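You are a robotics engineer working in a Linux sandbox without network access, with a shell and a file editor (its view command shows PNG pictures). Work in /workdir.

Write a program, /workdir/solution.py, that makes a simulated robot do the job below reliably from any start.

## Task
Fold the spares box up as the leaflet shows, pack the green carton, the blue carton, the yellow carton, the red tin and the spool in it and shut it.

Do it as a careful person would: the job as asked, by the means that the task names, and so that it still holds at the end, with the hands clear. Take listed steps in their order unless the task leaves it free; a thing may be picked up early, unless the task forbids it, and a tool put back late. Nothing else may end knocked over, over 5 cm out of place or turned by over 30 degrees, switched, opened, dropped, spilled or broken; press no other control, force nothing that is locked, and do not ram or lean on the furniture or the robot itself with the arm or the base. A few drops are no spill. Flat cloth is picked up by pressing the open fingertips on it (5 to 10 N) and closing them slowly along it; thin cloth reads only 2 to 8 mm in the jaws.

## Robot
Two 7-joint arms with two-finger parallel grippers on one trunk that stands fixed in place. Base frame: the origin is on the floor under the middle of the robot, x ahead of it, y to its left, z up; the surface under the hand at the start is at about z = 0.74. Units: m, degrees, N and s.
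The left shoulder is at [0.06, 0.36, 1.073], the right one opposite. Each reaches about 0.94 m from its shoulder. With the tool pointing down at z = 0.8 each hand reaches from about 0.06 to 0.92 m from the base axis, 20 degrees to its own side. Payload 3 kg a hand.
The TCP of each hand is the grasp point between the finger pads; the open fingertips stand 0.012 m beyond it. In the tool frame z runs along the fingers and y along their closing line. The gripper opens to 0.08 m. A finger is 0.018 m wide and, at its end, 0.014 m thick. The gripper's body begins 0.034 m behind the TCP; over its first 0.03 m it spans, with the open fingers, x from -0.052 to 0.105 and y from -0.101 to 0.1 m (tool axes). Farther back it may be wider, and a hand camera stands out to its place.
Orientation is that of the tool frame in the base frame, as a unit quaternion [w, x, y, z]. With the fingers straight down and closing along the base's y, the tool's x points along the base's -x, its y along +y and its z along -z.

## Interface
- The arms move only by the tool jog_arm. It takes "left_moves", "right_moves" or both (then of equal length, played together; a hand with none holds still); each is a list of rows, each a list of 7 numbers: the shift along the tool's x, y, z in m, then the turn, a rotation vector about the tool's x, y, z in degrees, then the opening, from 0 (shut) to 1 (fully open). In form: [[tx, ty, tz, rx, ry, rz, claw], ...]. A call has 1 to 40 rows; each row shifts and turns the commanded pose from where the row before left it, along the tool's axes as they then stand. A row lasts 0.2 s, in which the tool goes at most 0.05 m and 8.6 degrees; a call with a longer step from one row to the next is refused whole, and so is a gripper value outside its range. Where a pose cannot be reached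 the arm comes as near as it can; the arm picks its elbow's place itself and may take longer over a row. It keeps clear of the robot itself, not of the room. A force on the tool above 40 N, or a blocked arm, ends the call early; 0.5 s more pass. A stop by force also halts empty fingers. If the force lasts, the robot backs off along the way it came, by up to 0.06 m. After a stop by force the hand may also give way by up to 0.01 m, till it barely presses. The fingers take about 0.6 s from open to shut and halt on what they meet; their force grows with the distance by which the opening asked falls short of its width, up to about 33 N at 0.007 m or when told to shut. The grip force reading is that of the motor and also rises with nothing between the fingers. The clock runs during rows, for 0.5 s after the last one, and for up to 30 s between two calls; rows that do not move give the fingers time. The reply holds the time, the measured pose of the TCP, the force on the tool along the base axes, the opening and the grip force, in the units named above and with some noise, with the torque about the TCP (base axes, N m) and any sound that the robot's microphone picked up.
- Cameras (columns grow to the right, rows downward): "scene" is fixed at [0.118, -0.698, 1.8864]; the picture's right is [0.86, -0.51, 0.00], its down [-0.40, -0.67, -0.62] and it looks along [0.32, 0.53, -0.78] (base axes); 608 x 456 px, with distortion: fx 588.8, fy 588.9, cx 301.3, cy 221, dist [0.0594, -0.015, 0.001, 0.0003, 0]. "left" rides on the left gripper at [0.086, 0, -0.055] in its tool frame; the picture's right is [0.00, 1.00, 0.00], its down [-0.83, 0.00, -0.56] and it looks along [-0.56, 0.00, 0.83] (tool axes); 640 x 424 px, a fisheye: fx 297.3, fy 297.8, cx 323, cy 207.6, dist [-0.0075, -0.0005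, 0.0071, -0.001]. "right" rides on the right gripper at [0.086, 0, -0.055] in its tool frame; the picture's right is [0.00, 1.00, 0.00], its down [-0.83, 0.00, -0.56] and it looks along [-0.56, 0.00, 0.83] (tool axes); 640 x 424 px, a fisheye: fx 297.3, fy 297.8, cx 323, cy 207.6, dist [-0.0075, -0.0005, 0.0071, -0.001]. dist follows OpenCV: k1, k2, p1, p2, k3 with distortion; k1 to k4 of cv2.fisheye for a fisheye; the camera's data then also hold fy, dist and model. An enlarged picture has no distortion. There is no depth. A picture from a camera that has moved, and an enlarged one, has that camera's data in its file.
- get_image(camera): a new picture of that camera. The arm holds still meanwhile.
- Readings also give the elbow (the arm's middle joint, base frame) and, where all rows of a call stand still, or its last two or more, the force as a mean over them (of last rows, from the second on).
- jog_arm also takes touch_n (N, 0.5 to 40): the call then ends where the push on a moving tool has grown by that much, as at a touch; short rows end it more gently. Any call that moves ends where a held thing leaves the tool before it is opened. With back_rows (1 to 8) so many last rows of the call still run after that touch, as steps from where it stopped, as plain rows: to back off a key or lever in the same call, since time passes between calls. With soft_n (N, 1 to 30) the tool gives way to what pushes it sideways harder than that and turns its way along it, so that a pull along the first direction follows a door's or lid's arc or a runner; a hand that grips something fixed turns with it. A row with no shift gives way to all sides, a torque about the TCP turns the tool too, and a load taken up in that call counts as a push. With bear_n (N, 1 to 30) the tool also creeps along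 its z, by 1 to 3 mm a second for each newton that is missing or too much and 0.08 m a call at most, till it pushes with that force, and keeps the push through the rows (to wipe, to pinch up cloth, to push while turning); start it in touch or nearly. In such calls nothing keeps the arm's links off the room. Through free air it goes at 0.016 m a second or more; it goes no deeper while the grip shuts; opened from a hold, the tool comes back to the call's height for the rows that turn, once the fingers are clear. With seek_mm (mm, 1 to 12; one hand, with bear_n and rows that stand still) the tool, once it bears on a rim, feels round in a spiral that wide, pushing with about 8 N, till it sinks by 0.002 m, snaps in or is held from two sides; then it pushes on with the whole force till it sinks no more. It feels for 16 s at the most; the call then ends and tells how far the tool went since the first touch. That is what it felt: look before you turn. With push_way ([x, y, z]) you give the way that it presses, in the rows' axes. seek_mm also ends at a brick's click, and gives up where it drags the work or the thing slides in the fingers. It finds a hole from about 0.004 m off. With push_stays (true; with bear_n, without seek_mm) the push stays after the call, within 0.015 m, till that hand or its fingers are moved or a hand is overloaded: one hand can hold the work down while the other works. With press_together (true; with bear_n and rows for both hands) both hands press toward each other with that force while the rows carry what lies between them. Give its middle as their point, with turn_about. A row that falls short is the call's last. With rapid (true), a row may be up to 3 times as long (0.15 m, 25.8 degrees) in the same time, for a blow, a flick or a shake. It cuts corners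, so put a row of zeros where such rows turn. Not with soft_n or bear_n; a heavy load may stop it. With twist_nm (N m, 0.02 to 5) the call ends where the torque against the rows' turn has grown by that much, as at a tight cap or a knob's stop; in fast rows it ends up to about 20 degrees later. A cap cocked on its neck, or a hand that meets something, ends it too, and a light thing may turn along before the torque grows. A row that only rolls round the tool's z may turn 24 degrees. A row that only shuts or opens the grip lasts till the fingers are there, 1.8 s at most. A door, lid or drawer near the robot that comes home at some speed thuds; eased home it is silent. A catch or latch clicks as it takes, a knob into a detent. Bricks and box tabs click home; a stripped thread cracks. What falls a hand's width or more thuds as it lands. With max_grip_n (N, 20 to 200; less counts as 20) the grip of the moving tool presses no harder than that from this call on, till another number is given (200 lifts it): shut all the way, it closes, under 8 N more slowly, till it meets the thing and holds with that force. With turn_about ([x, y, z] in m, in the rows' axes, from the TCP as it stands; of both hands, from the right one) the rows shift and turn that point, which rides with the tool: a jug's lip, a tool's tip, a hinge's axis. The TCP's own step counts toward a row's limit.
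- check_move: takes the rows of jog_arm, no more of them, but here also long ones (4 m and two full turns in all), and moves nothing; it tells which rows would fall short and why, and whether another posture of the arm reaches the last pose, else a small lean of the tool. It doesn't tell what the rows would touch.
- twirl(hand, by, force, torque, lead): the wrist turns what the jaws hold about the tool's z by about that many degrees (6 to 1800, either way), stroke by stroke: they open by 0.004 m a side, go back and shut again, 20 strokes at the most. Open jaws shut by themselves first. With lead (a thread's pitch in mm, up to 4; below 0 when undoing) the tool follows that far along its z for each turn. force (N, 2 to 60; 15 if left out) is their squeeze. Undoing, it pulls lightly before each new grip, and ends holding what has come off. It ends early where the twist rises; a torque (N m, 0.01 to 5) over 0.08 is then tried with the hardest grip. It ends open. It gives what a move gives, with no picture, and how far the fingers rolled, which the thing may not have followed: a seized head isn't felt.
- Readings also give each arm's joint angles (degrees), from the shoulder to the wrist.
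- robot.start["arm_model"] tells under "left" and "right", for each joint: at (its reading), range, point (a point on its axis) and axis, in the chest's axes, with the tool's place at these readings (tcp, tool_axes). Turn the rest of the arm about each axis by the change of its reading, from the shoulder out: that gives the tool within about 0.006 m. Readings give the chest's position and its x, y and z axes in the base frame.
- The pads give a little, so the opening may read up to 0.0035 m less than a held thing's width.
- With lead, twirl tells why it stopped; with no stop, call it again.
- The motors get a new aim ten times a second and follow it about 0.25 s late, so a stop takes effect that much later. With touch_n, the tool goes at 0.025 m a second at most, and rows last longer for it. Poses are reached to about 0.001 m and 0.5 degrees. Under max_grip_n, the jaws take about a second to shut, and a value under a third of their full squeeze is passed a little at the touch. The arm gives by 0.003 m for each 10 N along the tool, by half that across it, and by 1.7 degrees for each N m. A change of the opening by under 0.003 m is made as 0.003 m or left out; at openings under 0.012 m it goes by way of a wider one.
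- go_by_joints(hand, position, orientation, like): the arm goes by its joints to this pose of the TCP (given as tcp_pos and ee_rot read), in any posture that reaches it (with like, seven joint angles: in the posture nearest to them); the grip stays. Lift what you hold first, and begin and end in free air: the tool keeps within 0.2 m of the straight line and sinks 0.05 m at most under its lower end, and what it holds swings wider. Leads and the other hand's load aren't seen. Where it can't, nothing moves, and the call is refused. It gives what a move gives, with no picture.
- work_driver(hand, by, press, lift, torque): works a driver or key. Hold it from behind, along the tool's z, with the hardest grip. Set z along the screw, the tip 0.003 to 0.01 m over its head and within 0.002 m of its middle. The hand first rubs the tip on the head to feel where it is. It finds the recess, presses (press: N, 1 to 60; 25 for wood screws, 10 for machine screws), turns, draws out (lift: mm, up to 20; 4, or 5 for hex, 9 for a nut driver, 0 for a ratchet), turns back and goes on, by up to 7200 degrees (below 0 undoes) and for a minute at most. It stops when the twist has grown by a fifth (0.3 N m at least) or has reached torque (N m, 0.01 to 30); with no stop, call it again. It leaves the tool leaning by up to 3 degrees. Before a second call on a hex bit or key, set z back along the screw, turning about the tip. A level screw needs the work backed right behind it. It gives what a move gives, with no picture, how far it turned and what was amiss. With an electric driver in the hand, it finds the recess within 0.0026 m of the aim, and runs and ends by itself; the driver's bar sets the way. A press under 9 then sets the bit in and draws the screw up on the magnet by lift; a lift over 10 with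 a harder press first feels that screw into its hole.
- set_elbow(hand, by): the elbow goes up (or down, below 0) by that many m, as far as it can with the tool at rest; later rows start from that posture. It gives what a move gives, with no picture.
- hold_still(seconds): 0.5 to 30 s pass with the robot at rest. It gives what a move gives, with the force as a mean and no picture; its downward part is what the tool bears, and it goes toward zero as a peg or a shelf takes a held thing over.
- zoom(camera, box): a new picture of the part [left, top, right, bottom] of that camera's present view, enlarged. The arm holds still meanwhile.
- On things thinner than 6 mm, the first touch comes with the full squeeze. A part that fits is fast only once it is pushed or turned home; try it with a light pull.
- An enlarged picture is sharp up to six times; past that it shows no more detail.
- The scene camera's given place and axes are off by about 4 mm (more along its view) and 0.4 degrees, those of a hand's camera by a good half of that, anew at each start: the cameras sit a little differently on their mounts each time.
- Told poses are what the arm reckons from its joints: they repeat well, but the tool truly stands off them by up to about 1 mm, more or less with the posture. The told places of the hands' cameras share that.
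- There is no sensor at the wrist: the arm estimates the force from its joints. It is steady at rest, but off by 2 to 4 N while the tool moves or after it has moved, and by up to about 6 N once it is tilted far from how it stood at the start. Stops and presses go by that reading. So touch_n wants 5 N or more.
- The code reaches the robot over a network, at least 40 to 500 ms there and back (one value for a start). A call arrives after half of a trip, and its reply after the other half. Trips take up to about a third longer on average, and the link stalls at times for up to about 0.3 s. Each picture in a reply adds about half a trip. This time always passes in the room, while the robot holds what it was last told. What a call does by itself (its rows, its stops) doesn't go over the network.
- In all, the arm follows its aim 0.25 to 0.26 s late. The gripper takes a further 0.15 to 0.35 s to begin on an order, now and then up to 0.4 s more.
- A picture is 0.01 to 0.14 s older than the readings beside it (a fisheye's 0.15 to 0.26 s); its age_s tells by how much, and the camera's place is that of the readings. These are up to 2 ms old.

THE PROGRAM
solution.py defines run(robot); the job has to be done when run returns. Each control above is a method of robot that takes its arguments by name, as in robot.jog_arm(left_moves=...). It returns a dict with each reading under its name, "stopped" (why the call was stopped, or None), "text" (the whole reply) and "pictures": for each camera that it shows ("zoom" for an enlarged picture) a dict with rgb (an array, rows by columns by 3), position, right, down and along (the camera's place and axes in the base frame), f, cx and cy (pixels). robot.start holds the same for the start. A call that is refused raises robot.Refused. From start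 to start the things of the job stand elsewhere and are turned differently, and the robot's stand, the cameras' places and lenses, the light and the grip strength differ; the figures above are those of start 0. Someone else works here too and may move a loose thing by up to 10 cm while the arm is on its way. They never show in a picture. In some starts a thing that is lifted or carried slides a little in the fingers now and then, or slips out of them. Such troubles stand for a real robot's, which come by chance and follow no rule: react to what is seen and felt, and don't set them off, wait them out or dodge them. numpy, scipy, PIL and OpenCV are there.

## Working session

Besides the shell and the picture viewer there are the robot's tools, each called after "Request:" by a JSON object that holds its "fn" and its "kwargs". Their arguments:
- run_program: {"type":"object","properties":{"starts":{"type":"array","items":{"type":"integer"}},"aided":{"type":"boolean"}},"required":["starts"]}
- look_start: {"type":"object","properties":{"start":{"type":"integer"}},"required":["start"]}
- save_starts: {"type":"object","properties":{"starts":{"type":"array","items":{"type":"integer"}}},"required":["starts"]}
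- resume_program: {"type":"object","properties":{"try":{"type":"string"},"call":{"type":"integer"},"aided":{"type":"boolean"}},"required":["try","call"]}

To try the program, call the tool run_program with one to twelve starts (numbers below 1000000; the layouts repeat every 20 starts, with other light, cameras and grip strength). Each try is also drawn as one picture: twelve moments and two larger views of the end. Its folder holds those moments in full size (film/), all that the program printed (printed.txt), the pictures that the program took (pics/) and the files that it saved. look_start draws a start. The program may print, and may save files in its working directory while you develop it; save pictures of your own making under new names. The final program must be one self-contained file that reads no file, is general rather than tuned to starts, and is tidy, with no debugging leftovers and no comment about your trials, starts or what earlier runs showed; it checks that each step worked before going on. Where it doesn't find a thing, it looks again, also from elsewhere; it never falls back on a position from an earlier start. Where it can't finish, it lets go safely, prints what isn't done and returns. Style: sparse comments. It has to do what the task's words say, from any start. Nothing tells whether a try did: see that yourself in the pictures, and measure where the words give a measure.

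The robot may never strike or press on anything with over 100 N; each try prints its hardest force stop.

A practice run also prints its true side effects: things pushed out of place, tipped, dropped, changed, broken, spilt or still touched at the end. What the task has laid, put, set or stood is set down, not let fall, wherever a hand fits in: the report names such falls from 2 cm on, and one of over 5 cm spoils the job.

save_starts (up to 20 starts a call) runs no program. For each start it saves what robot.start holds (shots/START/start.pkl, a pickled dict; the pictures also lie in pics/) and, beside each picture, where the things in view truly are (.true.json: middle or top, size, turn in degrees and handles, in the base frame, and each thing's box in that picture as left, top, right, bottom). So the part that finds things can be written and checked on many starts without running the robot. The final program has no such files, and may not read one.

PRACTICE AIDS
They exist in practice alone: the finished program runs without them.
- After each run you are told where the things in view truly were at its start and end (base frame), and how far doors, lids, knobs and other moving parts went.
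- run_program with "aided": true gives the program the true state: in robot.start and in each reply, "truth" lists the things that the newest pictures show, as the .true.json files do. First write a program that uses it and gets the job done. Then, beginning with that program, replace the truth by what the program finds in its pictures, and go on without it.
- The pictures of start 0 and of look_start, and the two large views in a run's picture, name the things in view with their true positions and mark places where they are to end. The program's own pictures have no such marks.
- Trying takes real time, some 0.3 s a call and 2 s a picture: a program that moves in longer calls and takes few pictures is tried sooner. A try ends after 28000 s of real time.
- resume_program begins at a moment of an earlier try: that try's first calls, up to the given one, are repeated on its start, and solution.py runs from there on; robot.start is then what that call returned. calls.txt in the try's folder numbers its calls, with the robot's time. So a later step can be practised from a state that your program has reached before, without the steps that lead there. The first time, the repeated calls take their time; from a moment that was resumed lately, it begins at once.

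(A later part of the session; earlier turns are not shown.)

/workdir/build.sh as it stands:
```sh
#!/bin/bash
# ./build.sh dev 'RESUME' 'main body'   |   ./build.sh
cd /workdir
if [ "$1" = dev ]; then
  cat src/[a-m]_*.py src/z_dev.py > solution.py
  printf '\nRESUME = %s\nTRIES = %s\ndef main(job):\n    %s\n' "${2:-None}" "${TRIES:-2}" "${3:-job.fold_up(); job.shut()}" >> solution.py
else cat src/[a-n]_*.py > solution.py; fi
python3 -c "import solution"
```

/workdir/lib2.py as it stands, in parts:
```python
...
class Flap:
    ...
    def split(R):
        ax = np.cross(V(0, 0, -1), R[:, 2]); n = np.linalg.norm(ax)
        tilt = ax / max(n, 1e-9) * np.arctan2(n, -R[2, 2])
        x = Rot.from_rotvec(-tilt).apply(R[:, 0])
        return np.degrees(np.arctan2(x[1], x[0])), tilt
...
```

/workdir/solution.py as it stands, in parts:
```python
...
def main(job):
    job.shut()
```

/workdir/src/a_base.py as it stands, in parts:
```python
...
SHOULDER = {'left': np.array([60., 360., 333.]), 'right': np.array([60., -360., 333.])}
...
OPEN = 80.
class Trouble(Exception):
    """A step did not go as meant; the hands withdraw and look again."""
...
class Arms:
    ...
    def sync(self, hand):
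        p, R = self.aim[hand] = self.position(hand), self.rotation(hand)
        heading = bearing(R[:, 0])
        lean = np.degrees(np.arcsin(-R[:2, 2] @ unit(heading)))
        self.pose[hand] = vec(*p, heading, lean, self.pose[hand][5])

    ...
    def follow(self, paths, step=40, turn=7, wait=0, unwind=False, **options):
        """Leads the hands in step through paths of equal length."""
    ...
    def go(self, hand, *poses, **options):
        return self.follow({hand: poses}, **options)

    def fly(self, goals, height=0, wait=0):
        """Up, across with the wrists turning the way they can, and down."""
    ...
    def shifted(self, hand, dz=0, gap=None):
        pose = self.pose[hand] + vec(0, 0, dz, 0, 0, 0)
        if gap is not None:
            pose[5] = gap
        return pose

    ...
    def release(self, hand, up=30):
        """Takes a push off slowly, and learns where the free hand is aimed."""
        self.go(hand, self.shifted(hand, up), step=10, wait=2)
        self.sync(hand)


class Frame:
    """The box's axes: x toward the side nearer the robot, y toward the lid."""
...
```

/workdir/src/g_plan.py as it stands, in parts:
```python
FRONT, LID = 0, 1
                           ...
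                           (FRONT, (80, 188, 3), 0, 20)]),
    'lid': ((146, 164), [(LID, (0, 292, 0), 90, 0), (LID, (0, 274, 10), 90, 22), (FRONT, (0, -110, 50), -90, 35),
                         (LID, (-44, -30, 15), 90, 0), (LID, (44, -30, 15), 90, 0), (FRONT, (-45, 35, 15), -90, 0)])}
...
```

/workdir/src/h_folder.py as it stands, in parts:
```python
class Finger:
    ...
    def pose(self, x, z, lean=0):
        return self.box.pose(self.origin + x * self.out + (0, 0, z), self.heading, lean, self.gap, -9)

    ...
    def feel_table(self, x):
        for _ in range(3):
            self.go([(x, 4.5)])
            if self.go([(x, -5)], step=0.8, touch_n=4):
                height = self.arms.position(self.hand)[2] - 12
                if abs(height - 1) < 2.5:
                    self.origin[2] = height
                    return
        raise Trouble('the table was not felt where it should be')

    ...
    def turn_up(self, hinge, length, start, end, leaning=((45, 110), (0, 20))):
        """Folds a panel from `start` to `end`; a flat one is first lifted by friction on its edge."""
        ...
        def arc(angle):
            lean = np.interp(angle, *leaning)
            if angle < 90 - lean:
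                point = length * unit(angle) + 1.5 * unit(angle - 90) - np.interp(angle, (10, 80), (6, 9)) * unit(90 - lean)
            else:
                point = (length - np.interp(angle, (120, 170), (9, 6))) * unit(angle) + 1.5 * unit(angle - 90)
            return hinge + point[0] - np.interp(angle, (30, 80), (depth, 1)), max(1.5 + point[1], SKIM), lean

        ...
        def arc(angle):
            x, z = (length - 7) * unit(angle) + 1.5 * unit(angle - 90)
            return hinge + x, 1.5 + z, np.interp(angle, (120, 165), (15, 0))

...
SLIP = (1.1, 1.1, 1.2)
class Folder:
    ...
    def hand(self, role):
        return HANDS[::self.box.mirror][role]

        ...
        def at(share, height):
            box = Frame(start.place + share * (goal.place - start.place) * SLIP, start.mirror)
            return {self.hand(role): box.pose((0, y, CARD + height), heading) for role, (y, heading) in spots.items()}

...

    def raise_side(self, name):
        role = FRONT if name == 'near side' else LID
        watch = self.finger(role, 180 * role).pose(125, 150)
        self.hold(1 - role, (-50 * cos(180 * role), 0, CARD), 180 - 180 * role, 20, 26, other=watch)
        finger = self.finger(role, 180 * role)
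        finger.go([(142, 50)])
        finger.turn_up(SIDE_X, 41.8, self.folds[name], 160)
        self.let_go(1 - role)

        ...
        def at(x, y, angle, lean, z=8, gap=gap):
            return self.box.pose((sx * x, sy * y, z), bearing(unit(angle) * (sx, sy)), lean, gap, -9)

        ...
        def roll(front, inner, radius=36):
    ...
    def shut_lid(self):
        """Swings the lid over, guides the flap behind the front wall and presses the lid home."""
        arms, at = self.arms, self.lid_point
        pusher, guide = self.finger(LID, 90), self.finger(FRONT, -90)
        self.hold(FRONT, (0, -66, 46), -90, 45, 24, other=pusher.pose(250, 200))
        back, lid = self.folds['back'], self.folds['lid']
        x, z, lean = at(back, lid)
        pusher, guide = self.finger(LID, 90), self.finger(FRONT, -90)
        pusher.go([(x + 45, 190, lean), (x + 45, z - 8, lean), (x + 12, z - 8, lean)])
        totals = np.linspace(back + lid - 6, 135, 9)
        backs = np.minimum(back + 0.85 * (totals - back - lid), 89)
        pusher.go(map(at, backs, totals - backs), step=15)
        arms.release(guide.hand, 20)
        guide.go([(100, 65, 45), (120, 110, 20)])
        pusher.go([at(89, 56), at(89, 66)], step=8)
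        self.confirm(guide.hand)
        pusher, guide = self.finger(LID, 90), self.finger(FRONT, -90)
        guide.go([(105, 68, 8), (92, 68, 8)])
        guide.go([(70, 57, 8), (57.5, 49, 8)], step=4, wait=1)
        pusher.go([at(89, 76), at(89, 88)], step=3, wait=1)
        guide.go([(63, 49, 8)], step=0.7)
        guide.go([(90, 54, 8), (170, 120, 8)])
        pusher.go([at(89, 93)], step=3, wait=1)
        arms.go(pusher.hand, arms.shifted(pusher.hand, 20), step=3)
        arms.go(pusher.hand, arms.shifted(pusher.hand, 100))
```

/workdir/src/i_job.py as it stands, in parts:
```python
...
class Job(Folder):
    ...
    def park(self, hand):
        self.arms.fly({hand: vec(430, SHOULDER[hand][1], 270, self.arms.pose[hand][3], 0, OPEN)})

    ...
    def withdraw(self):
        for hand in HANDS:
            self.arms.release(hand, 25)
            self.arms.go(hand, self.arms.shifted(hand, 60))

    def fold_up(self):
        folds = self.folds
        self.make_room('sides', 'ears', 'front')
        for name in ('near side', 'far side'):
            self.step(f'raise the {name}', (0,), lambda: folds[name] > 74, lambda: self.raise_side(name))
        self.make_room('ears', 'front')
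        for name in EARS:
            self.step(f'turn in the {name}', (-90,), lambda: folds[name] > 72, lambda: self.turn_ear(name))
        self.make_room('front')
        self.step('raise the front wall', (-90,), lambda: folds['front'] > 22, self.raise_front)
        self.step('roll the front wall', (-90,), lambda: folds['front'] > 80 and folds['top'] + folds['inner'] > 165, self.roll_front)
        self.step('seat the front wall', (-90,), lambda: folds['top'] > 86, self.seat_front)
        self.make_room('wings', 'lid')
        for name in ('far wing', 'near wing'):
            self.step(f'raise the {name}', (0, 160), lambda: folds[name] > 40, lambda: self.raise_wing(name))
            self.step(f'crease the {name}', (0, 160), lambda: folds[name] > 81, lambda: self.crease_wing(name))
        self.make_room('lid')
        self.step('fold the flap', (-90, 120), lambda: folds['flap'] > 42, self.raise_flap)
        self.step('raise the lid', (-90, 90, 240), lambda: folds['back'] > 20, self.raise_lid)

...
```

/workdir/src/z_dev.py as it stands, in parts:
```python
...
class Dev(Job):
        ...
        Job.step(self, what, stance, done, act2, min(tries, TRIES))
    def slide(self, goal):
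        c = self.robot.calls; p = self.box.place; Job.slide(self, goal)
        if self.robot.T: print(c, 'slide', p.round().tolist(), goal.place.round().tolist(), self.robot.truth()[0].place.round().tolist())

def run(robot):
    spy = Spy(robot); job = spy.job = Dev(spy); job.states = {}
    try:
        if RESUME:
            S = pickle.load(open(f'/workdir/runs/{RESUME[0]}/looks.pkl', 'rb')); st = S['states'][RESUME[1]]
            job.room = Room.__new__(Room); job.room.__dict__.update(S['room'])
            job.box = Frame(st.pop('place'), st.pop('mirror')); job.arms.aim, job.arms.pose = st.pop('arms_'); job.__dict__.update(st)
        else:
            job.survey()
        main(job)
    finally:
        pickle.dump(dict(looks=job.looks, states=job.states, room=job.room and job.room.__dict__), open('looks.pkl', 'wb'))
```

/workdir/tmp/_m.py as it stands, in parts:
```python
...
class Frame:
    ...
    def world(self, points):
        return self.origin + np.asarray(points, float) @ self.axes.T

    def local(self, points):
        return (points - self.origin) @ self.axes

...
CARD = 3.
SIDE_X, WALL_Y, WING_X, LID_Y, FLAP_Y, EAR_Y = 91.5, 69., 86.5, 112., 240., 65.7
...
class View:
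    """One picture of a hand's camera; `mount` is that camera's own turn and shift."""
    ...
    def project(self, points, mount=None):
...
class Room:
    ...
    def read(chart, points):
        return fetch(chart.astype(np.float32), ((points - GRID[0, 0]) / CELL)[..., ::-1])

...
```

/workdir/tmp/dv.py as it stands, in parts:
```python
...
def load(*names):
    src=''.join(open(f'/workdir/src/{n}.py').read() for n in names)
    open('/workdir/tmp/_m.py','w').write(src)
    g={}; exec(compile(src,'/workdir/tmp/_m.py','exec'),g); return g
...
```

```bash
cd /workdir; cut -c1-230 runs/057_start57/trace.txt | grep -v ' get ' | tail -n +5
```

```text
434 t757 jog press:158<hold:794 l[-0.8,-68.8,60.7] e[-0.8,-0.6,0.9] F[5,1,21] g80 | box[0,0,0]
435 t759 jog confirm:1136<hold:798 r[-0.4,257.7,212.4] e[-0.4,-1.3,-0.6] F[1,-1,0] g80 | box[0,0,0]
437 t761 jog shut_lid:968<act2:1143 r[-0.5,221.9,104.0] e[-0.5,-0.6,-0.9] F[-1,0,2] g80 | box[0,0,0]
438 t766 jog shut_lid:971<act2:1143 r[-0.5,29.1,107.0] e[-0.5,-0.1,-0.8] F[1,0,2] g80 | bac=91 lid=44 fbe=90 box[0,0,0]
439 t767 jog release:164<shut_lid:972 l[-1.2,-69.3,61.3] e[-0.4,-0.5,-19.4] F[1,0,0] g80 | box[-1,-1,0] STOP stopped in row 2 (left hand): the force on the tool passed its limit at 40 N (the readings are from after the stop); the 
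440 t769 jog release:164<withdraw:1054 l[-1.6,-68.2,86.6] e[-0.4,1.0,0.3] F[0,1,-3] g80 | box[-0,-2,0]
441 t770 jog withdraw:1055<step:1049 l[-1.5,-69.5,145.8] e[0.0,-1.3,-0.8] F[-1,0,-2] g80 | lid=42 fla=36 nbe=90 box[-1,-4,0]
442 t772 jog release:164<withdraw:1054 r[-1.3,28.9,131.5] e[-0.5,-0.4,-1.0] F[1,2,-2] g80 | bac=56 lid=24 fla=47 nbe=87 fbe=87 box[-2,-97,0]
443 t773 jog withdraw:1055<step:1049 r[-0.9,29.0,191.7] e[0.4,0.2,0.2] F[1,1,-2] g80 | bac=52 lid=22 box[-2,-102,0]
444 t776 jog fly:144<watch:1014 l[-0.7,-55.9,252.0] e[-0.7,-0.9,0.0] F[-2,1,0] g80 r[0.6,195.2,252.5] e[0.6,0.2,0.5] F[-1,0,0] g80 | bac=47 fla=49 box[-2,-102,0]
```

```bash
cd /workdir; python3 - <<'E'
s=open('src/a_base.py').read()
s=s.replace('''        self.go(hand, self.shifted(hand, up), step=10, wait=2)
        self.sync(hand)
''','''        for _ in range(3):
            try:
                self.go(hand, self.shifted(hand, up), step=4, wait=2)
                return self.sync(hand)
            except Trouble:
                up = min(up, 12)
        raise Trouble('a hand could not be lifted')
''')
open('src/a_base.py','w').write(s)
E
TRIES=1 ./build.sh dev '("053_start57",427)' 'job.shut()'
```

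```text
(no output)
```

Request:
{"fn": "resume_program", "kwargs": {"try": "053_start57", "call": 427, "aided": true}}

```text
start 57: the program ran to its end; ended at 793 s after 27 calls; force stops 0; side effects: none; picture: runs/058_start57/film.png
truly, at the start (base frame, m): spares box middle [0.598, 0.043, 0.741], turned -152.0 degrees; green carton middle [0.48, 0.426, 0.757], turned 83.0 degrees; spares box inside top [0.599, 0.042, 0.743], turned -152.0 degrees; blue carton middle [0.559, 0.416, 0.757], turned 83.0 degrees; yellow carton middle [0.634, 0.406, 0.756], turned 83.0 degrees; red tin middle [0.521, -0.347, 0.755], turned -3.0 degrees; spool middle [0.516, -0.447, 0.756], turned -3.0 degrees; grey spares tray middle [0.555, 0.416, 0.747], turned 83.0 degrees; spares box lid middle [0.681, -0.113, 0.741], turned to -0.0 degrees (shut 90.0, open 0.0); spares box right lid wing middle [0.591, -0.163, 0.741], turned to 0.0 degrees (shut 90.0, open 0.0); spares box lid flap middle [0.718, -0.184, 0.741], turned to 0.0 degrees (shut 90.0, open 0.0); spares box back wall middle [0.64, -0.037, 0.741], turned to -0.0 degrees (shut 90.0, open 0.0); spares box right back ear middle [0.54, -0.089, 0.741], turned to 0.0 degrees (shut 90.0, open 0.0); spares box left lid wing middle [0.773, -0.067, 0.741], turned to 0.0 degrees (shut 90.0, open 0.0); spares box inner wall middle [0.532, 0.167, 0.741], turned to -0.0 degrees (shut 90.0, open 0.0); spares box left front ear middle [0.654, 0.178, 0.741], turned to -0.0 degrees (shut 90.0, open 0.0)
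truly, at the end (base frame, m): green carton middle [0.48, 0.426, 0.757], turned 83.0 degrees; spares box inside top [0.591, 0.057, 0.743], turned 156.0 degrees; blue carton middle [0.559, 0.416, 0.757], turned 83.0 degrees; yellow carton middle [0.634, 0.406, 0.756], turned 83.0 degrees; red tin middle [0.521, -0.347, 0.755], turned -3.0 degrees; spool middle [0.516, -0.447, 0.756], turned -3.0 degrees; spares box wall top middle [0.619, 0.118, 0.785], turned to 90.4 degrees (shut 90.0, open 0.0); spares box lid middle [0.59, 0.054, 0.781], turned to 93.1 degrees (shut 90.0, open 0.0); spares box inner wall middle [0.617, 0.115, 0.763], turned to 88.6 degrees (shut 90.0, open 0.0); spares box front wall middle [0.62, 0.121, 0.763], turned to 89.3 degrees (shut 90.0, open 0.0); spares box lid flap middle [0.616, 0.112, 0.761], turned to 87.1 degrees (shut 90.0, open 0.0); spares box right side middle [0.508, 0.096, 0.763], turned to 89.4 degrees (shut 90.0, open 0.0); spares box left side middle [0.676, 0.021, 0.763], turned to 89.4 degrees (shut 90.0, open 0.0); spares box back wall middle [0.564, -0.005, 0.763], turned to 89.9 degrees (shut 90.0, open 0.0); spares box leaflet middle [0.93, 0.038, 0.873], turned -87.0 degrees; black spares tray middle [0.519, -0.397, 0.747], turned -3.0 degrees
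truly, parts that move: spares box lid turns from 90 (shut) to 0 (open) degrees: -0 at the start, -0 to 93.1 on the way, 93.1 at the end; spares box right lid wing turns from 90 (shut) to 0 (open) degrees: 0 at the start, 0 to 87.5 on the way, 87.5 at the end; spares box lid flap turns from 90 (shut) to 0 (open) degrees: 0 at the start, 0 to 107.8 on the way, 87.1 at the end; spares box back wall turns from 90 (shut) to 0 (open) degrees: -0 at the start, -0 to 90.6 on the way, 89.9 at the end; spares box right back ear turns from 90 (shut) to 0 (open) degrees: 0 at the start, 0 to 90.5 on the way, 89.5 at the end; spares box left lid wing turns from 90 (shut) to 0 (open) degrees: 0 at the start, 0 to 87.5 on the way, 87.5 at the end; spares box inner wall turns from 90 (shut) to 0 (open) degrees: -0 at the start, -0 to 89.8 on the way, 88.6 at the end; spares box left front ear turns from 90 (shut) to 0 (open) degrees: -0 at the start, -0 to -0 on the way, -0 at the end
430 shut the lid -> bac=90 lid=93 fla=87 nbe=90 fbe=90
```

```bash
cd /workdir; cut -c1-230 runs/058_start57/trace.txt | grep -v ' get ' | tail -n +8
```

```text
438 t767 jog shut_lid:976<act2:1148 r[-0.4,29.0,106.8] e[-0.4,-0.2,-1.0] F[1,-1,2] g80 | bac=91 lid=44 fbe=90 box[-1,-0,0]
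439 t769 jog release:166<shut_lid:977 l[-0.5,-67.8,71.1] e[-0.2,0.6,-9.8] F[-2,1,-3] g80 | box[-0,-2,0]
440 t770 jog shut_lid:978<act2:1148 l[-0.3,-133.9,118.3] e[-0.3,-1.3,-0.9] F[-1,2,-2] g80 | lid=42 nbe=90 box[-0,-4,0]
441 t772 jog shut_lid:979<act2:1148 r[-1.1,26.2,78.8] e[-1.1,-0.8,-1.0] F[0,1,4] g80 | lid=64 box[-0,-4,0]
442 t773 jog confirm:1141<shut_lid:980 l[-0.3,-133.7,118.5] e[-0.3,-1.1,-0.7] F[-1,2,-3] g80 | box[-0,-4,0]
444 t775 jog shut_lid:982<act2:1148 l[-1.0,-103.3,80.0] e[-1.0,-0.7,0.4] F[-2,1,-1] g80 | box[0,0,0]
445 t778 jog shut_lid:983<act2:1148 l[0.2,-69.6,59.3] e[0.2,-1.5,-1.3] F[-2,-1,-2] g80 | fla=91 box[0,0,0]
446 t780 jog shut_lid:984<act2:1148 r[-1.6,21.8,67.0] e[-1.6,1.1,10.0] F[2,15,27] g80 | lid=80 fla=108 box[-1,-5,0]
447 t783 jog shut_lid:985<act2:1148 l[-0.5,-74.4,60.7] e[-0.5,-0.8,0.1] F[-1,3,0] g80 | lid=92 fla=88 fw=88 box[-1,-6,0]
448 t784 jog shut_lid:986<act2:1148 l[-0.4,-180.5,132.2] e[-0.4,0.1,0.6] F[-2,1,0] g80 | box[-1,-6,0]
449 t786 jog shut_lid:987<act2:1148 r[-1.1,20.0,58.6] e[-1.1,-0.6,7.0] F[1,5,16] g80 | box[-1,-6,0]
450 t788 jog shut_lid:988<act2:1148 r[-0.8,20.1,69.1] e[-0.8,-0.4,-2.5] F[0,0,-2] g80 | box[-1,-6,0]
451 t789 jog shut_lid:989<act2:1148 r[-0.1,19.4,169.2] e[-0.1,-1.1,-2.4] F[-1,1,-1] g80 | box[-1,-6,0]
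452 t793 jog fly:144<watch:1019 l[-0.9,-55.7,251.7] e[-0.9,-0.7,-0.3] F[-1,1,-2] g80 r[0.2,194.4,250.5] e[0.2,-0.6,-1.5] F[1,-1,0] g80 | box[-1,-6,0]
```

```bash
cd /workdir; python3 - <<'E'
s=open('src/h_folder.py').read()
s=s.replace('''        pusher.go([at(89, 76), at(89, 88)], step=3, wait=1)
''','''        arms.go(pusher.hand, arms.shifted(pusher.hand, -22), step=3, wait=1)
''').replace('''        pusher.go([at(89, 93)], step=3, wait=1)
''','''        arms.go(pusher.hand, arms.shifted(pusher.hand, -6), step=3, wait=1)
''')
open('src/h_folder.py','w').write(s)
E
cat tmp/dv.py; python3 - <<'E'
import pickle
for r in ('053','058'):
    S=pickle.load(open(f'/workdir/runs/{r}_start57/looks.pkl','rb'))
    print(r,[(i,l['call'],l['tag'][-1]) for i,l in enumerate(S['looks'])])
E
```

```text
import sys, pickle, glob, os, time
sys.path.insert(0,'/workdir')
def load(*names):
    src=''.join(open(f'/workdir/src/{n}.py').read() for n in names)
    open('/workdir/tmp/_m.py','w').write(src)
    g={}; exec(compile(src,'/workdir/tmp/_m.py','exec'),g); return g
def surveys():
    for f in sorted(glob.glob('/workdir/runs/0[45][09]_start*/data.pkl')):
        D=[d for d in pickle.load(open(f,'rb')) if d['tag']!='z1']
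        T={t['name']:t for d in D for t in d['truth']}
        yield f.split('/')[-2][9:], D, T
053 [(0, 29, (-90,)), (1, 38, (-90,)), (2, 41, (0,)), (3, 47, 'confirm'), (4, 66, (0,)), (5, 72, 'confirm'), (6, 82, (0,)), (7, 85, (0,)), (8, 91, 'confirm'), (9, 109, (0,)), (10, 115, 'confirm'), (11, 125, (0,)), (12, 128, (-90,)), (13, 134, 'confirm'), (14, 145, (-90,)), (15, 148, (-90,)), (16, 154, 'confirm'), (17, 165, (-90,)), (18, 168, (-90,)), (19, 174, 'confirm'), (20, 185, (-90,)), (21, 188, (-90,)), (22, 194, 'confirm'), (23, 205, (-90,)), (24, 208, (-90,)), (25, 214, 'confirm'), (26, 232, (-90,)), (27, 235, (-90,)), (28, 241, 'confirm'), (29, 260, (-90,)), (30, 263, (-90,)), (31, 271, (-90,)), (32, 280, (-90,)), (33, 283, (0, 160)), (34, 289, 'confirm'), (35, 306, (0, 160)), (36, 309, (0, 160)), (37, 315, 'confirm'), (38, 323, (0, 160)), (39, 326, (0, 160)), (40, 332, 'confirm'), (41, 352, (0, 160)), (42, 355, (0, 160)), (43, 361, 'confirm'), (44, 369, (0, 160)), (45, 378, (-90,)), (46, 381, (-90, 120)), (47, 387, 'confirm'), (48, 404, (-90, 120)), (49, 407, (-90, 90, 240)), (50, 413, 'confirm'), (51, 424, (-90, 90, 240)), (52, 427, (-90, 70, 240)), (53, 433, 'confirm'), (54, 448, (-90, 70, 240)), (55, 454, 'confirm'), (56, 466, (-90, 70, 240))]
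058 [(0, 430, (-90, 70, 240)), (1, 436, 'confirm'), (2, 443, 'confirm'), (3, 454, (-90, 70, 240))]
```

```bash
cd /workdir; cat >> tmp/dv.py <<'E'
def looks(run):
    f=glob.glob(f'/workdir/runs/{run}*/looks.pkl')[0]
    return pickle.load(open(f,'rb'))['looks']
def overlay(g,view,frame,folds,scale=1,col=(0,255,0)):
    import cv2, numpy as np
    im=cv2.resize(view.picture['rgb'],None,fx=scale,fy=scale,interpolation=cv2.INTER_CUBIC)
    if frame is None: return im
    fr=g['panel_frames'](folds); eye=frame.local(view.eye)
    for (R,t),(*_,o) in zip(fr.values(),g['PANELS'].values()):
        for a,b in zip(o,np.roll(o,-1,0)):
            n=max(2,int(np.linalg.norm(b-a)/6)); p=g['lifted'](np.linspace(a,b,n),1.5)@R.T+t
            px=view.project(frame.world(p))[~g['hidden'](p,eye,fr)]
            for q in (px+0.5)*scale-0.5: cv2.circle(im,tuple(int(v) for v in np.round(q)),0 if scale<2 else 1,col,-1)
    return im
def sheet(ims,cols,name):
    import cv2, numpy as np
    ims=list(ims)
    while len(ims)%cols: ims.append(ims[0]*0)
    cv2.imwrite('/workdir/tmp/'+name,np.vstack([np.hstack(ims[i:i+cols]) for i in range(0,len(ims),cols)])[...,::-1])
E
cat > tmp/v8.py <<'E'
from dv import *
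g=load('a_base','b_model','c_view','d_fit'); globals().update(g)
L=looks('053'); ims=[]
for i in map(int,sys.argv[1:]):
    l=L[i]
    for h,p in l['pics']:
        v=View(h,p,l['mounts'][h]); ims.append(overlay(g,v,None,l['folds']))
sheet(ims,3,'s.png')
E
cd tmp; python3 v8.py 11 8 23 25 26 28
```

```text
(no output)
```

View /workdir/tmp/s.png

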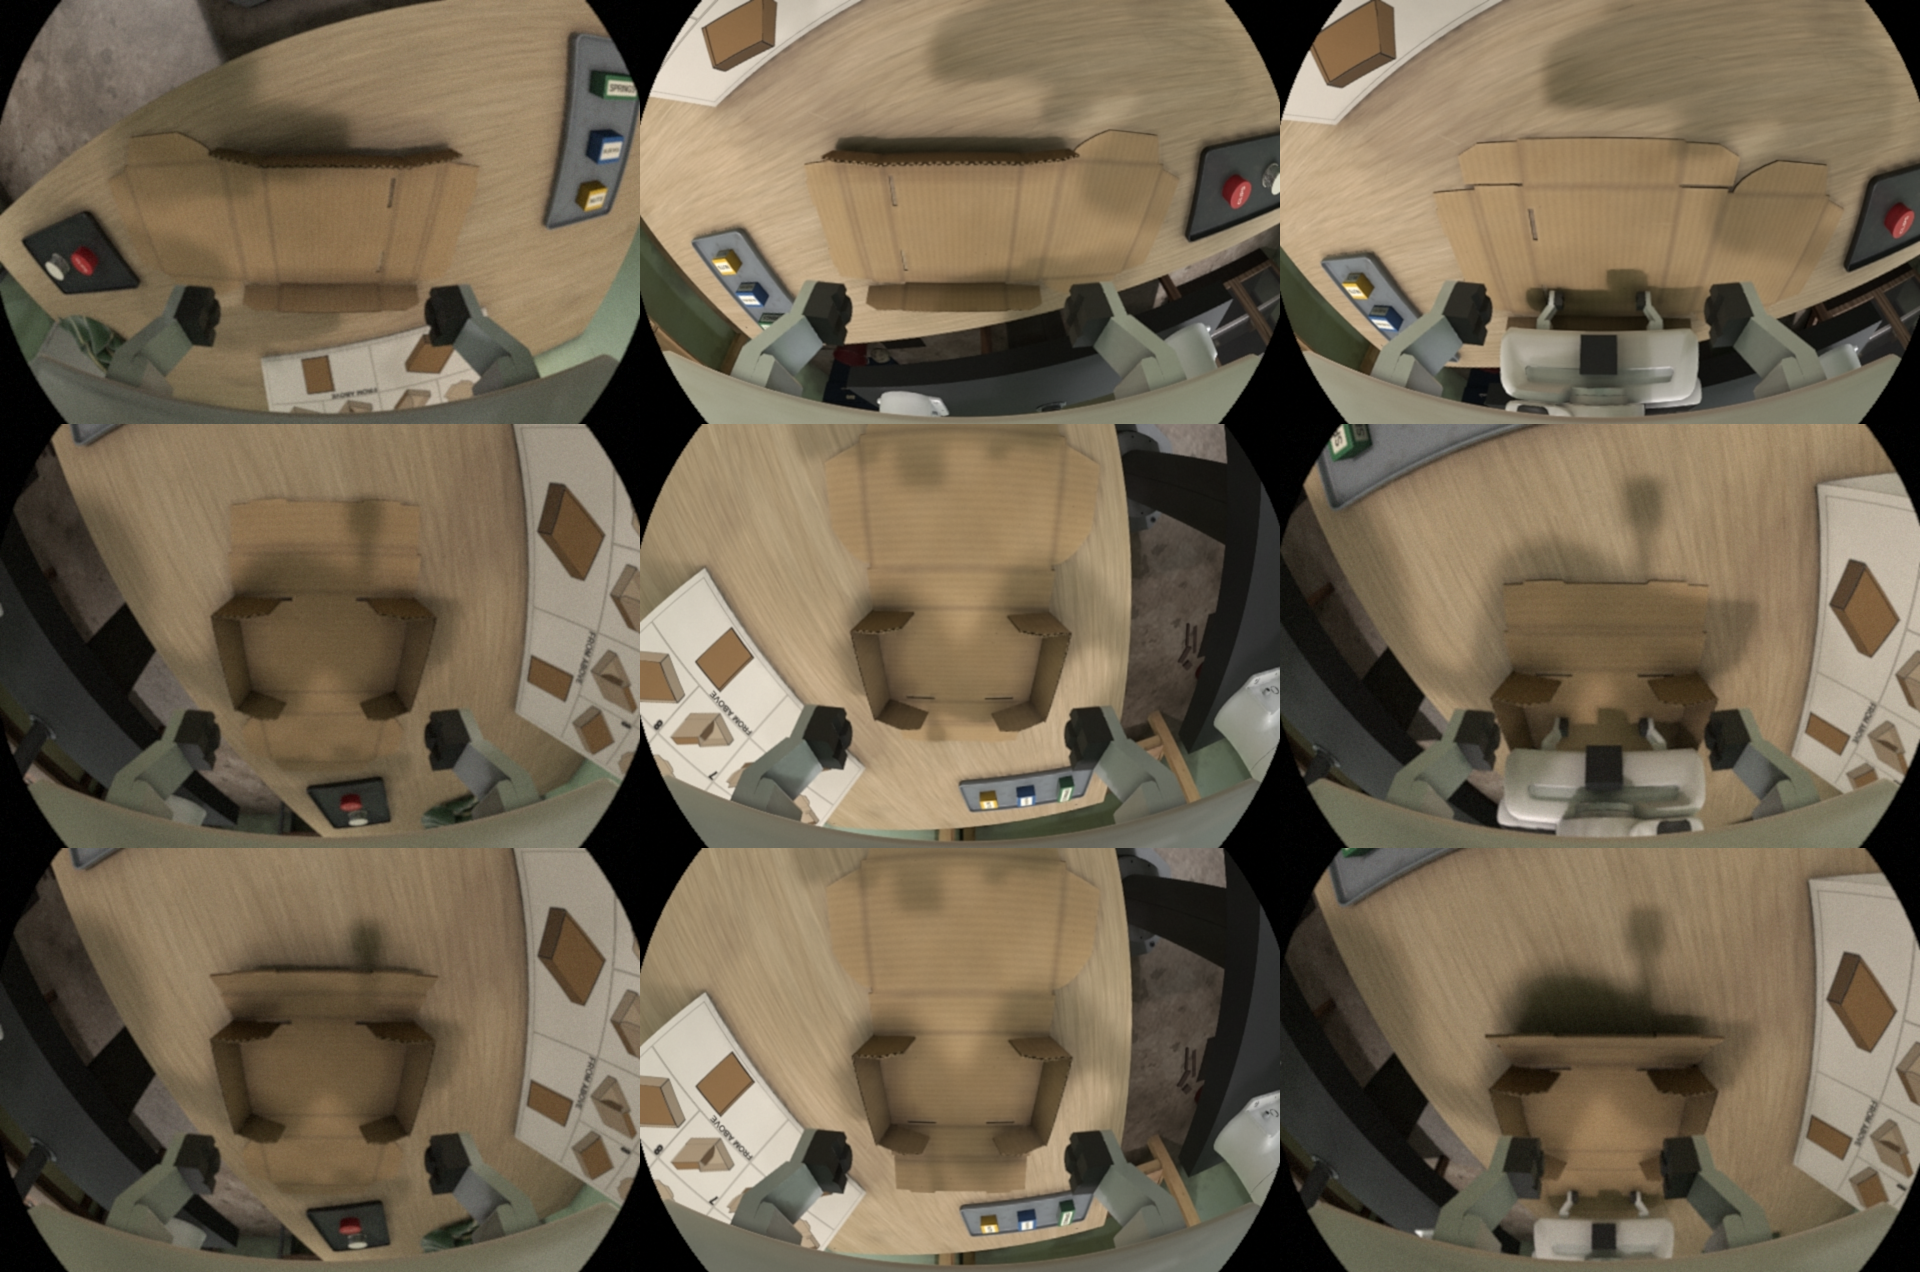

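```bash
cd /workdir/tmp; cat > v8.py <<'E'
from dv import *
g=load('a_base','b_model','c_view','d_fit'); globals().update(g)
ims=[]
for a in sys.argv[1:]:
    r,i=a.split(':'); l=looks(r)[int(i)]
    for h,p in l['pics']:
        v=View(h,p,l['mounts'][h]); ims.append(overlay(g,v,None,l['folds'])[:380,100:540])
sheet(ims,4,'s.png')
E
python3 v8.py 053:29 053:44 053:48 053:52 058:3 058:1 058:2
```

```text
(no output)
```

View /workdir/tmp/s.png

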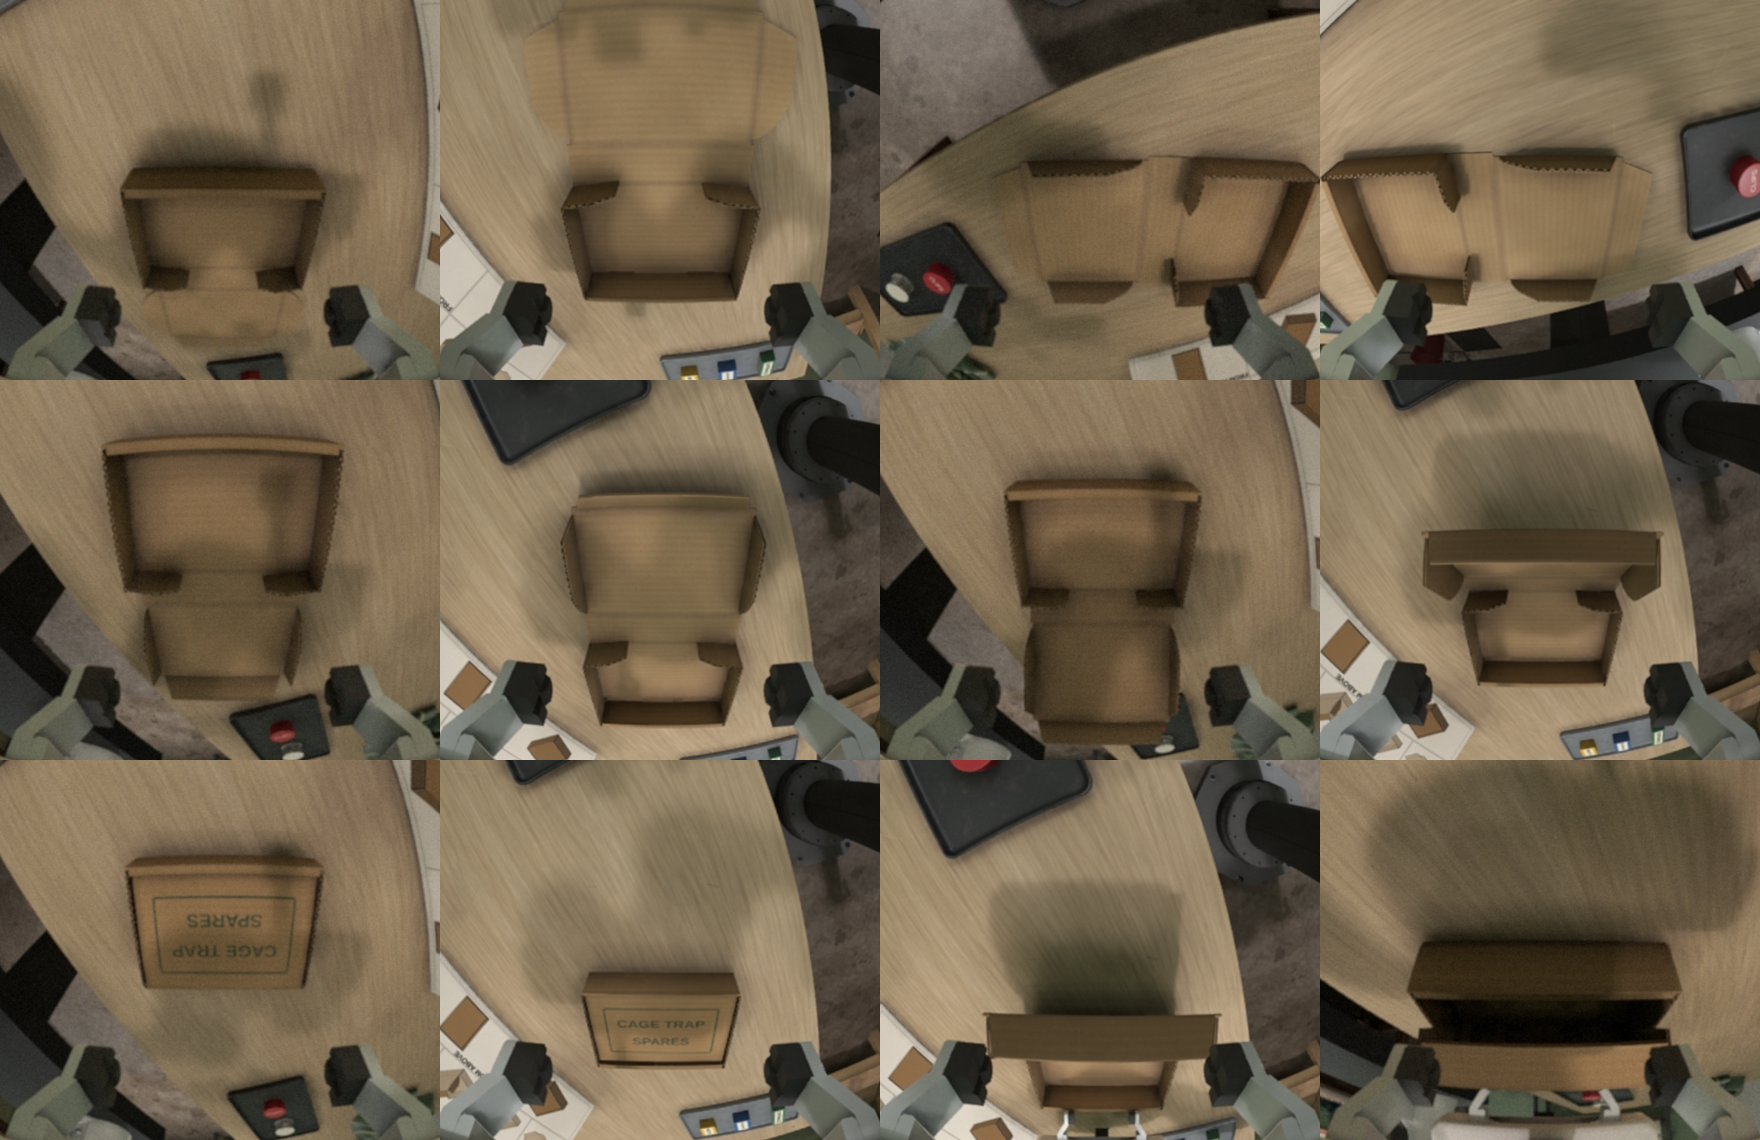

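```bash
cd /workdir; T=runs/053_start57/trace.txt; awk '$1>=48 && $1<=79' $T | grep -v ' get ' | cut -c1-200 | sed 's/ jog / /; s/<[a-z_0-9]*:[0-9]*//' | head -34; grep -n "175\|155" old/exp_a.py | head
```

```text
48 t107 raise_side:829 l[150.0,-0.7,62.8] e[-1.0,-0.7,-0.2] F[-2,1,0] g80 | box[0,0,0]
49 t108 feel_table:714 l[150.6,-0.9,17.9] e[-0.7,-0.9,0.4] F[0,3,-1] g80 | box[0,0,0]
50 t110 feel_table:715 l[150.6,-0.7,12.8] e[-0.7,-0.7,4.8] F[-1,3,-1] g80 | box[0,0,0] STOP stopped in row 9 (left hand): the force on the tool changed by as much as was asked; the com
51 t112 preload:724 l[145.9,-0.2,15.4] e[-0.4,-0.2,0.4] F[0,3,-1] g80 | box[0,0,0]
52 t114 preload:727 l[141.0,-0.1,14.5] e[2.7,-0.1,-0.5] F[8,1,2] g80 | box[-2,-1,0]
53 t115 preload:727 l[139.9,-0.3,14.6] e[4.2,-0.3,-0.4] F[11,0,3] g80 | box[-2,-1,0]
54 t117 turn_up:739 l[131.7,-0.2,35.7] e[5.1,-0.2,-1.5] F[15,1,2] g80 | ns=29 box[-5,-1,0]
55 t118 turn_up:740 l[149.0,-0.1,16.7] e[-0.3,-0.1,-0.1] F[0,2,-1] g80 | ns=9 box[-5,-1,0]
56 t119 preload:724 l[146.5,-0.4,15.5] e[0.2,-0.4,0.5] F[-2,1,-2] g80 | box[-5,-1,0]
57 t121 preload:727 l[137.9,-0.3,15.2] e[-0.4,-0.3,0.2] F[1,1,-2] g80 | box[-5,-1,0]
58 t123 preload:727 l[137.5,-0.2,15.0] e[2.1,-0.2,-0.0] F[7,1,-1] g80 | box[-5,-1,0]
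59 t127 turn_up:754 l[73.6,0.0,30.3] e[3.1,0.0,6.4] F[14,-1,14] g80 | ns=144 nfe=-18 nbe=-18 box[-5,-1,0]
60 t129 turn_up:755 l[112.3,-0.5,44.8] e[-0.5,-0.5,1.1] F[-1,1,-1] g80 | ns=73 nfe=-7 nbe=-7 box[-5,-1,0]
61 t130 turn_up:756 l[153.4,-0.2,82.5] e[0.1,-0.2,-0.4] F[-1,2,-1] g80 | box[-5,-1,0]
62 t132 release:164 r[-44.2,1.6,22.2] e[1.8,1.7,-15.1] F[-1,0,1] g80 | box[-2,0,0]
63 t133 let_go:801 r[-44.7,1.3,77.0] e[-0.5,-0.4,-0.2] F[0,1,0] g80 | box[-2,0,0]
64 t136 fly:144 l[125.5,9.3,211.7] e[0.5,-0.7,-0.3] F[0,2,-2] g80 r[-126.1,9.4,211.5] e[-1.1,-0.6,-0.5] F[0,1,1] g80 | box[-2,0,0]
67 t139 fly:144 l[134.7,0.7,162.9] e[0.7,0.7,-0.1] F[-1,0,0] g80 r[-46.0,-0.4,92.4] e[-0.4,-0.4,0.0] F[1,2,0] g80 | box[0,0,0]
68 t142 hold:790 r[-46.0,-0.2,21.2] e[-0.3,-0.2,-0.2] F[-1,1,2] g80 | box[0,0,0]
69 t144 hold:792 r[-45.9,-0.4,17.6] e[-0.3,-0.4,1.2] F[0,0,4] g80 | box[0,0,0]
70 t146 press:158 r[-46.7,-1.1,17.4] e[-1.0,-1.1,1.0] F[5,6,23] g80 | box[-1,-0,0]
71 t147 confirm:1129 l[134.4,0.1,163.6] e[0.4,0.1,0.6] F[-1,1,0] g80 | box[-1,-0,0]
73 t148 raise_side:829 l[151.6,0.3,63.4] e[0.6,0.3,0.4] F[1,2,-1] g80 | box[0,-1,0]
74 t149 turn_up:753 l[152.0,0.2,43.4] e[0.7,0.2,0.6] F[0,2,0] g80 | box[0,-1,0]
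75 t153 turn_up:754 l[73.9,-0.1,30.3] e[3.4,-0.1,6.2] F[12,1,13] g80 | ns=147 nfe=-27 nbe=-27 box[-2,-1,0]
76 t155 turn_up:755 l[113.0,0.1,45.4] e[-0.1,0.1,1.5] F[-1,1,-1] g80 | ns=78 nfe=-12 nbe=-12 box[-2,-1,0]
77 t156 turn_up:756 l[153.7,0.1,83.4] e[0.4,0.1,0.3] F[-2,3,-3] g80 | box[-2,-1,0]
78 t158 release:164 r[-44.5,0.4,24.7] e[1.2,1.1,-12.7] F[-1,2,0] g80 | box[0,0,0]
79 t159 let_go:801 r[-44.1,0.2,79.3] e[0.4,-0.2,-0.4] F[2,1,3] g80 | box[0,0,0]
57:    for a in (145, 155, 165, 175):
```

```bash
cd /workdir; python3 - <<'E'
s=open('src/h_folder.py').read()
a=s.index('    def slide(self, goal):'); b=s.index('    def raise_side')
s=s[:a]+'''    def slide(self, goal):
        """Slides the box over the table: by its front wall once that stands, else under both hands' fingertips."""
        arms, start = self.arms, self.box
        walled = self.folds['inner'] > 60

        def at(share, height, gap=30):
            box = Frame(start.place + share * (goal.place - start.place) * (1 if walled else SLIP), start.mirror)
            if walled:
                return {self.hand(FRONT): box.pose((0, -65.5, 28 + height), 0, 0, gap)}
            return {self.hand(FRONT): box.pose((0, -135 if self.folds['front'] < 5 else -15, CARD + height), -90),
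                    self.hand(LID): box.pose((0, 200, CARD + height), 90)}

        def lead(*waypoints, **options):
            return arms.follow({hand: [poses[hand] for poses in waypoints] for hand in waypoints[0]}, **options)

        if walled:
            self.park(self.hand(LID))
        arms.fly(at(0, 75))
        if lead(at(0, 30), at(0, 4), touch_n=12):
            raise Trouble('a hand met something early')
        height, gap = (4, 6) if walled else (-5.5, OPEN)
        lead(at(0, height, gap), step=0.8, wait=4)
        self.box = goal
        lead(*(at(share, height, gap) for share in np.linspace(0.1, 1, 10)), step=6 if walled else 2.5, turn=2)
        lead(at(1, 6), step=4, wait=4)
        lead(at(1, 75))

'''+s[b:]
s=s.replace("finger.turn_up(SIDE_X, 41.8, self.folds[name], 160)","finger.turn_up(SIDE_X, 41.8, self.folds[name], 168)")
open('src/h_folder.py','w').write(s)
s=open('src/i_job.py').read()
s=s.replace("folds[name] > 74","folds[name] > 68")
s=s.replace('''            self.arms.release(hand, 25)
            self.arms.go(hand, self.arms.shifted(hand, 60))
''','''            with suppress(Trouble):
                self.arms.release(hand, 25)
                self.arms.go(hand, self.arms.shifted(hand, 60) + (0, SHOULDER[hand][1] / 12, 0, 0, 0, 0))
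''')
open('src/i_job.py','w').write(s)
s=open('src/a_base.py').read()
s=s.replace("import cv2\n","from contextlib import suppress\n\nimport cv2\n")
open('src/a_base.py','w').write(s)
s=open('src/g_plan.py').read()
s=s.replace("(FRONT, (0, -110, 50), -90, 35)","(FRONT, (0, -60, 52), -90, 45)")
open('src/g_plan.py','w').write(s)
s=open('src/z_dev.py').read()
s=s.replace('''        main(job)
    finally:''','''        main(job)
    except Trouble as t:
        print('GAVE UP', t)
    finally:''')
open('src/z_dev.py','w').write(s)
E
./build.sh dev
```

```text
(no output)
```

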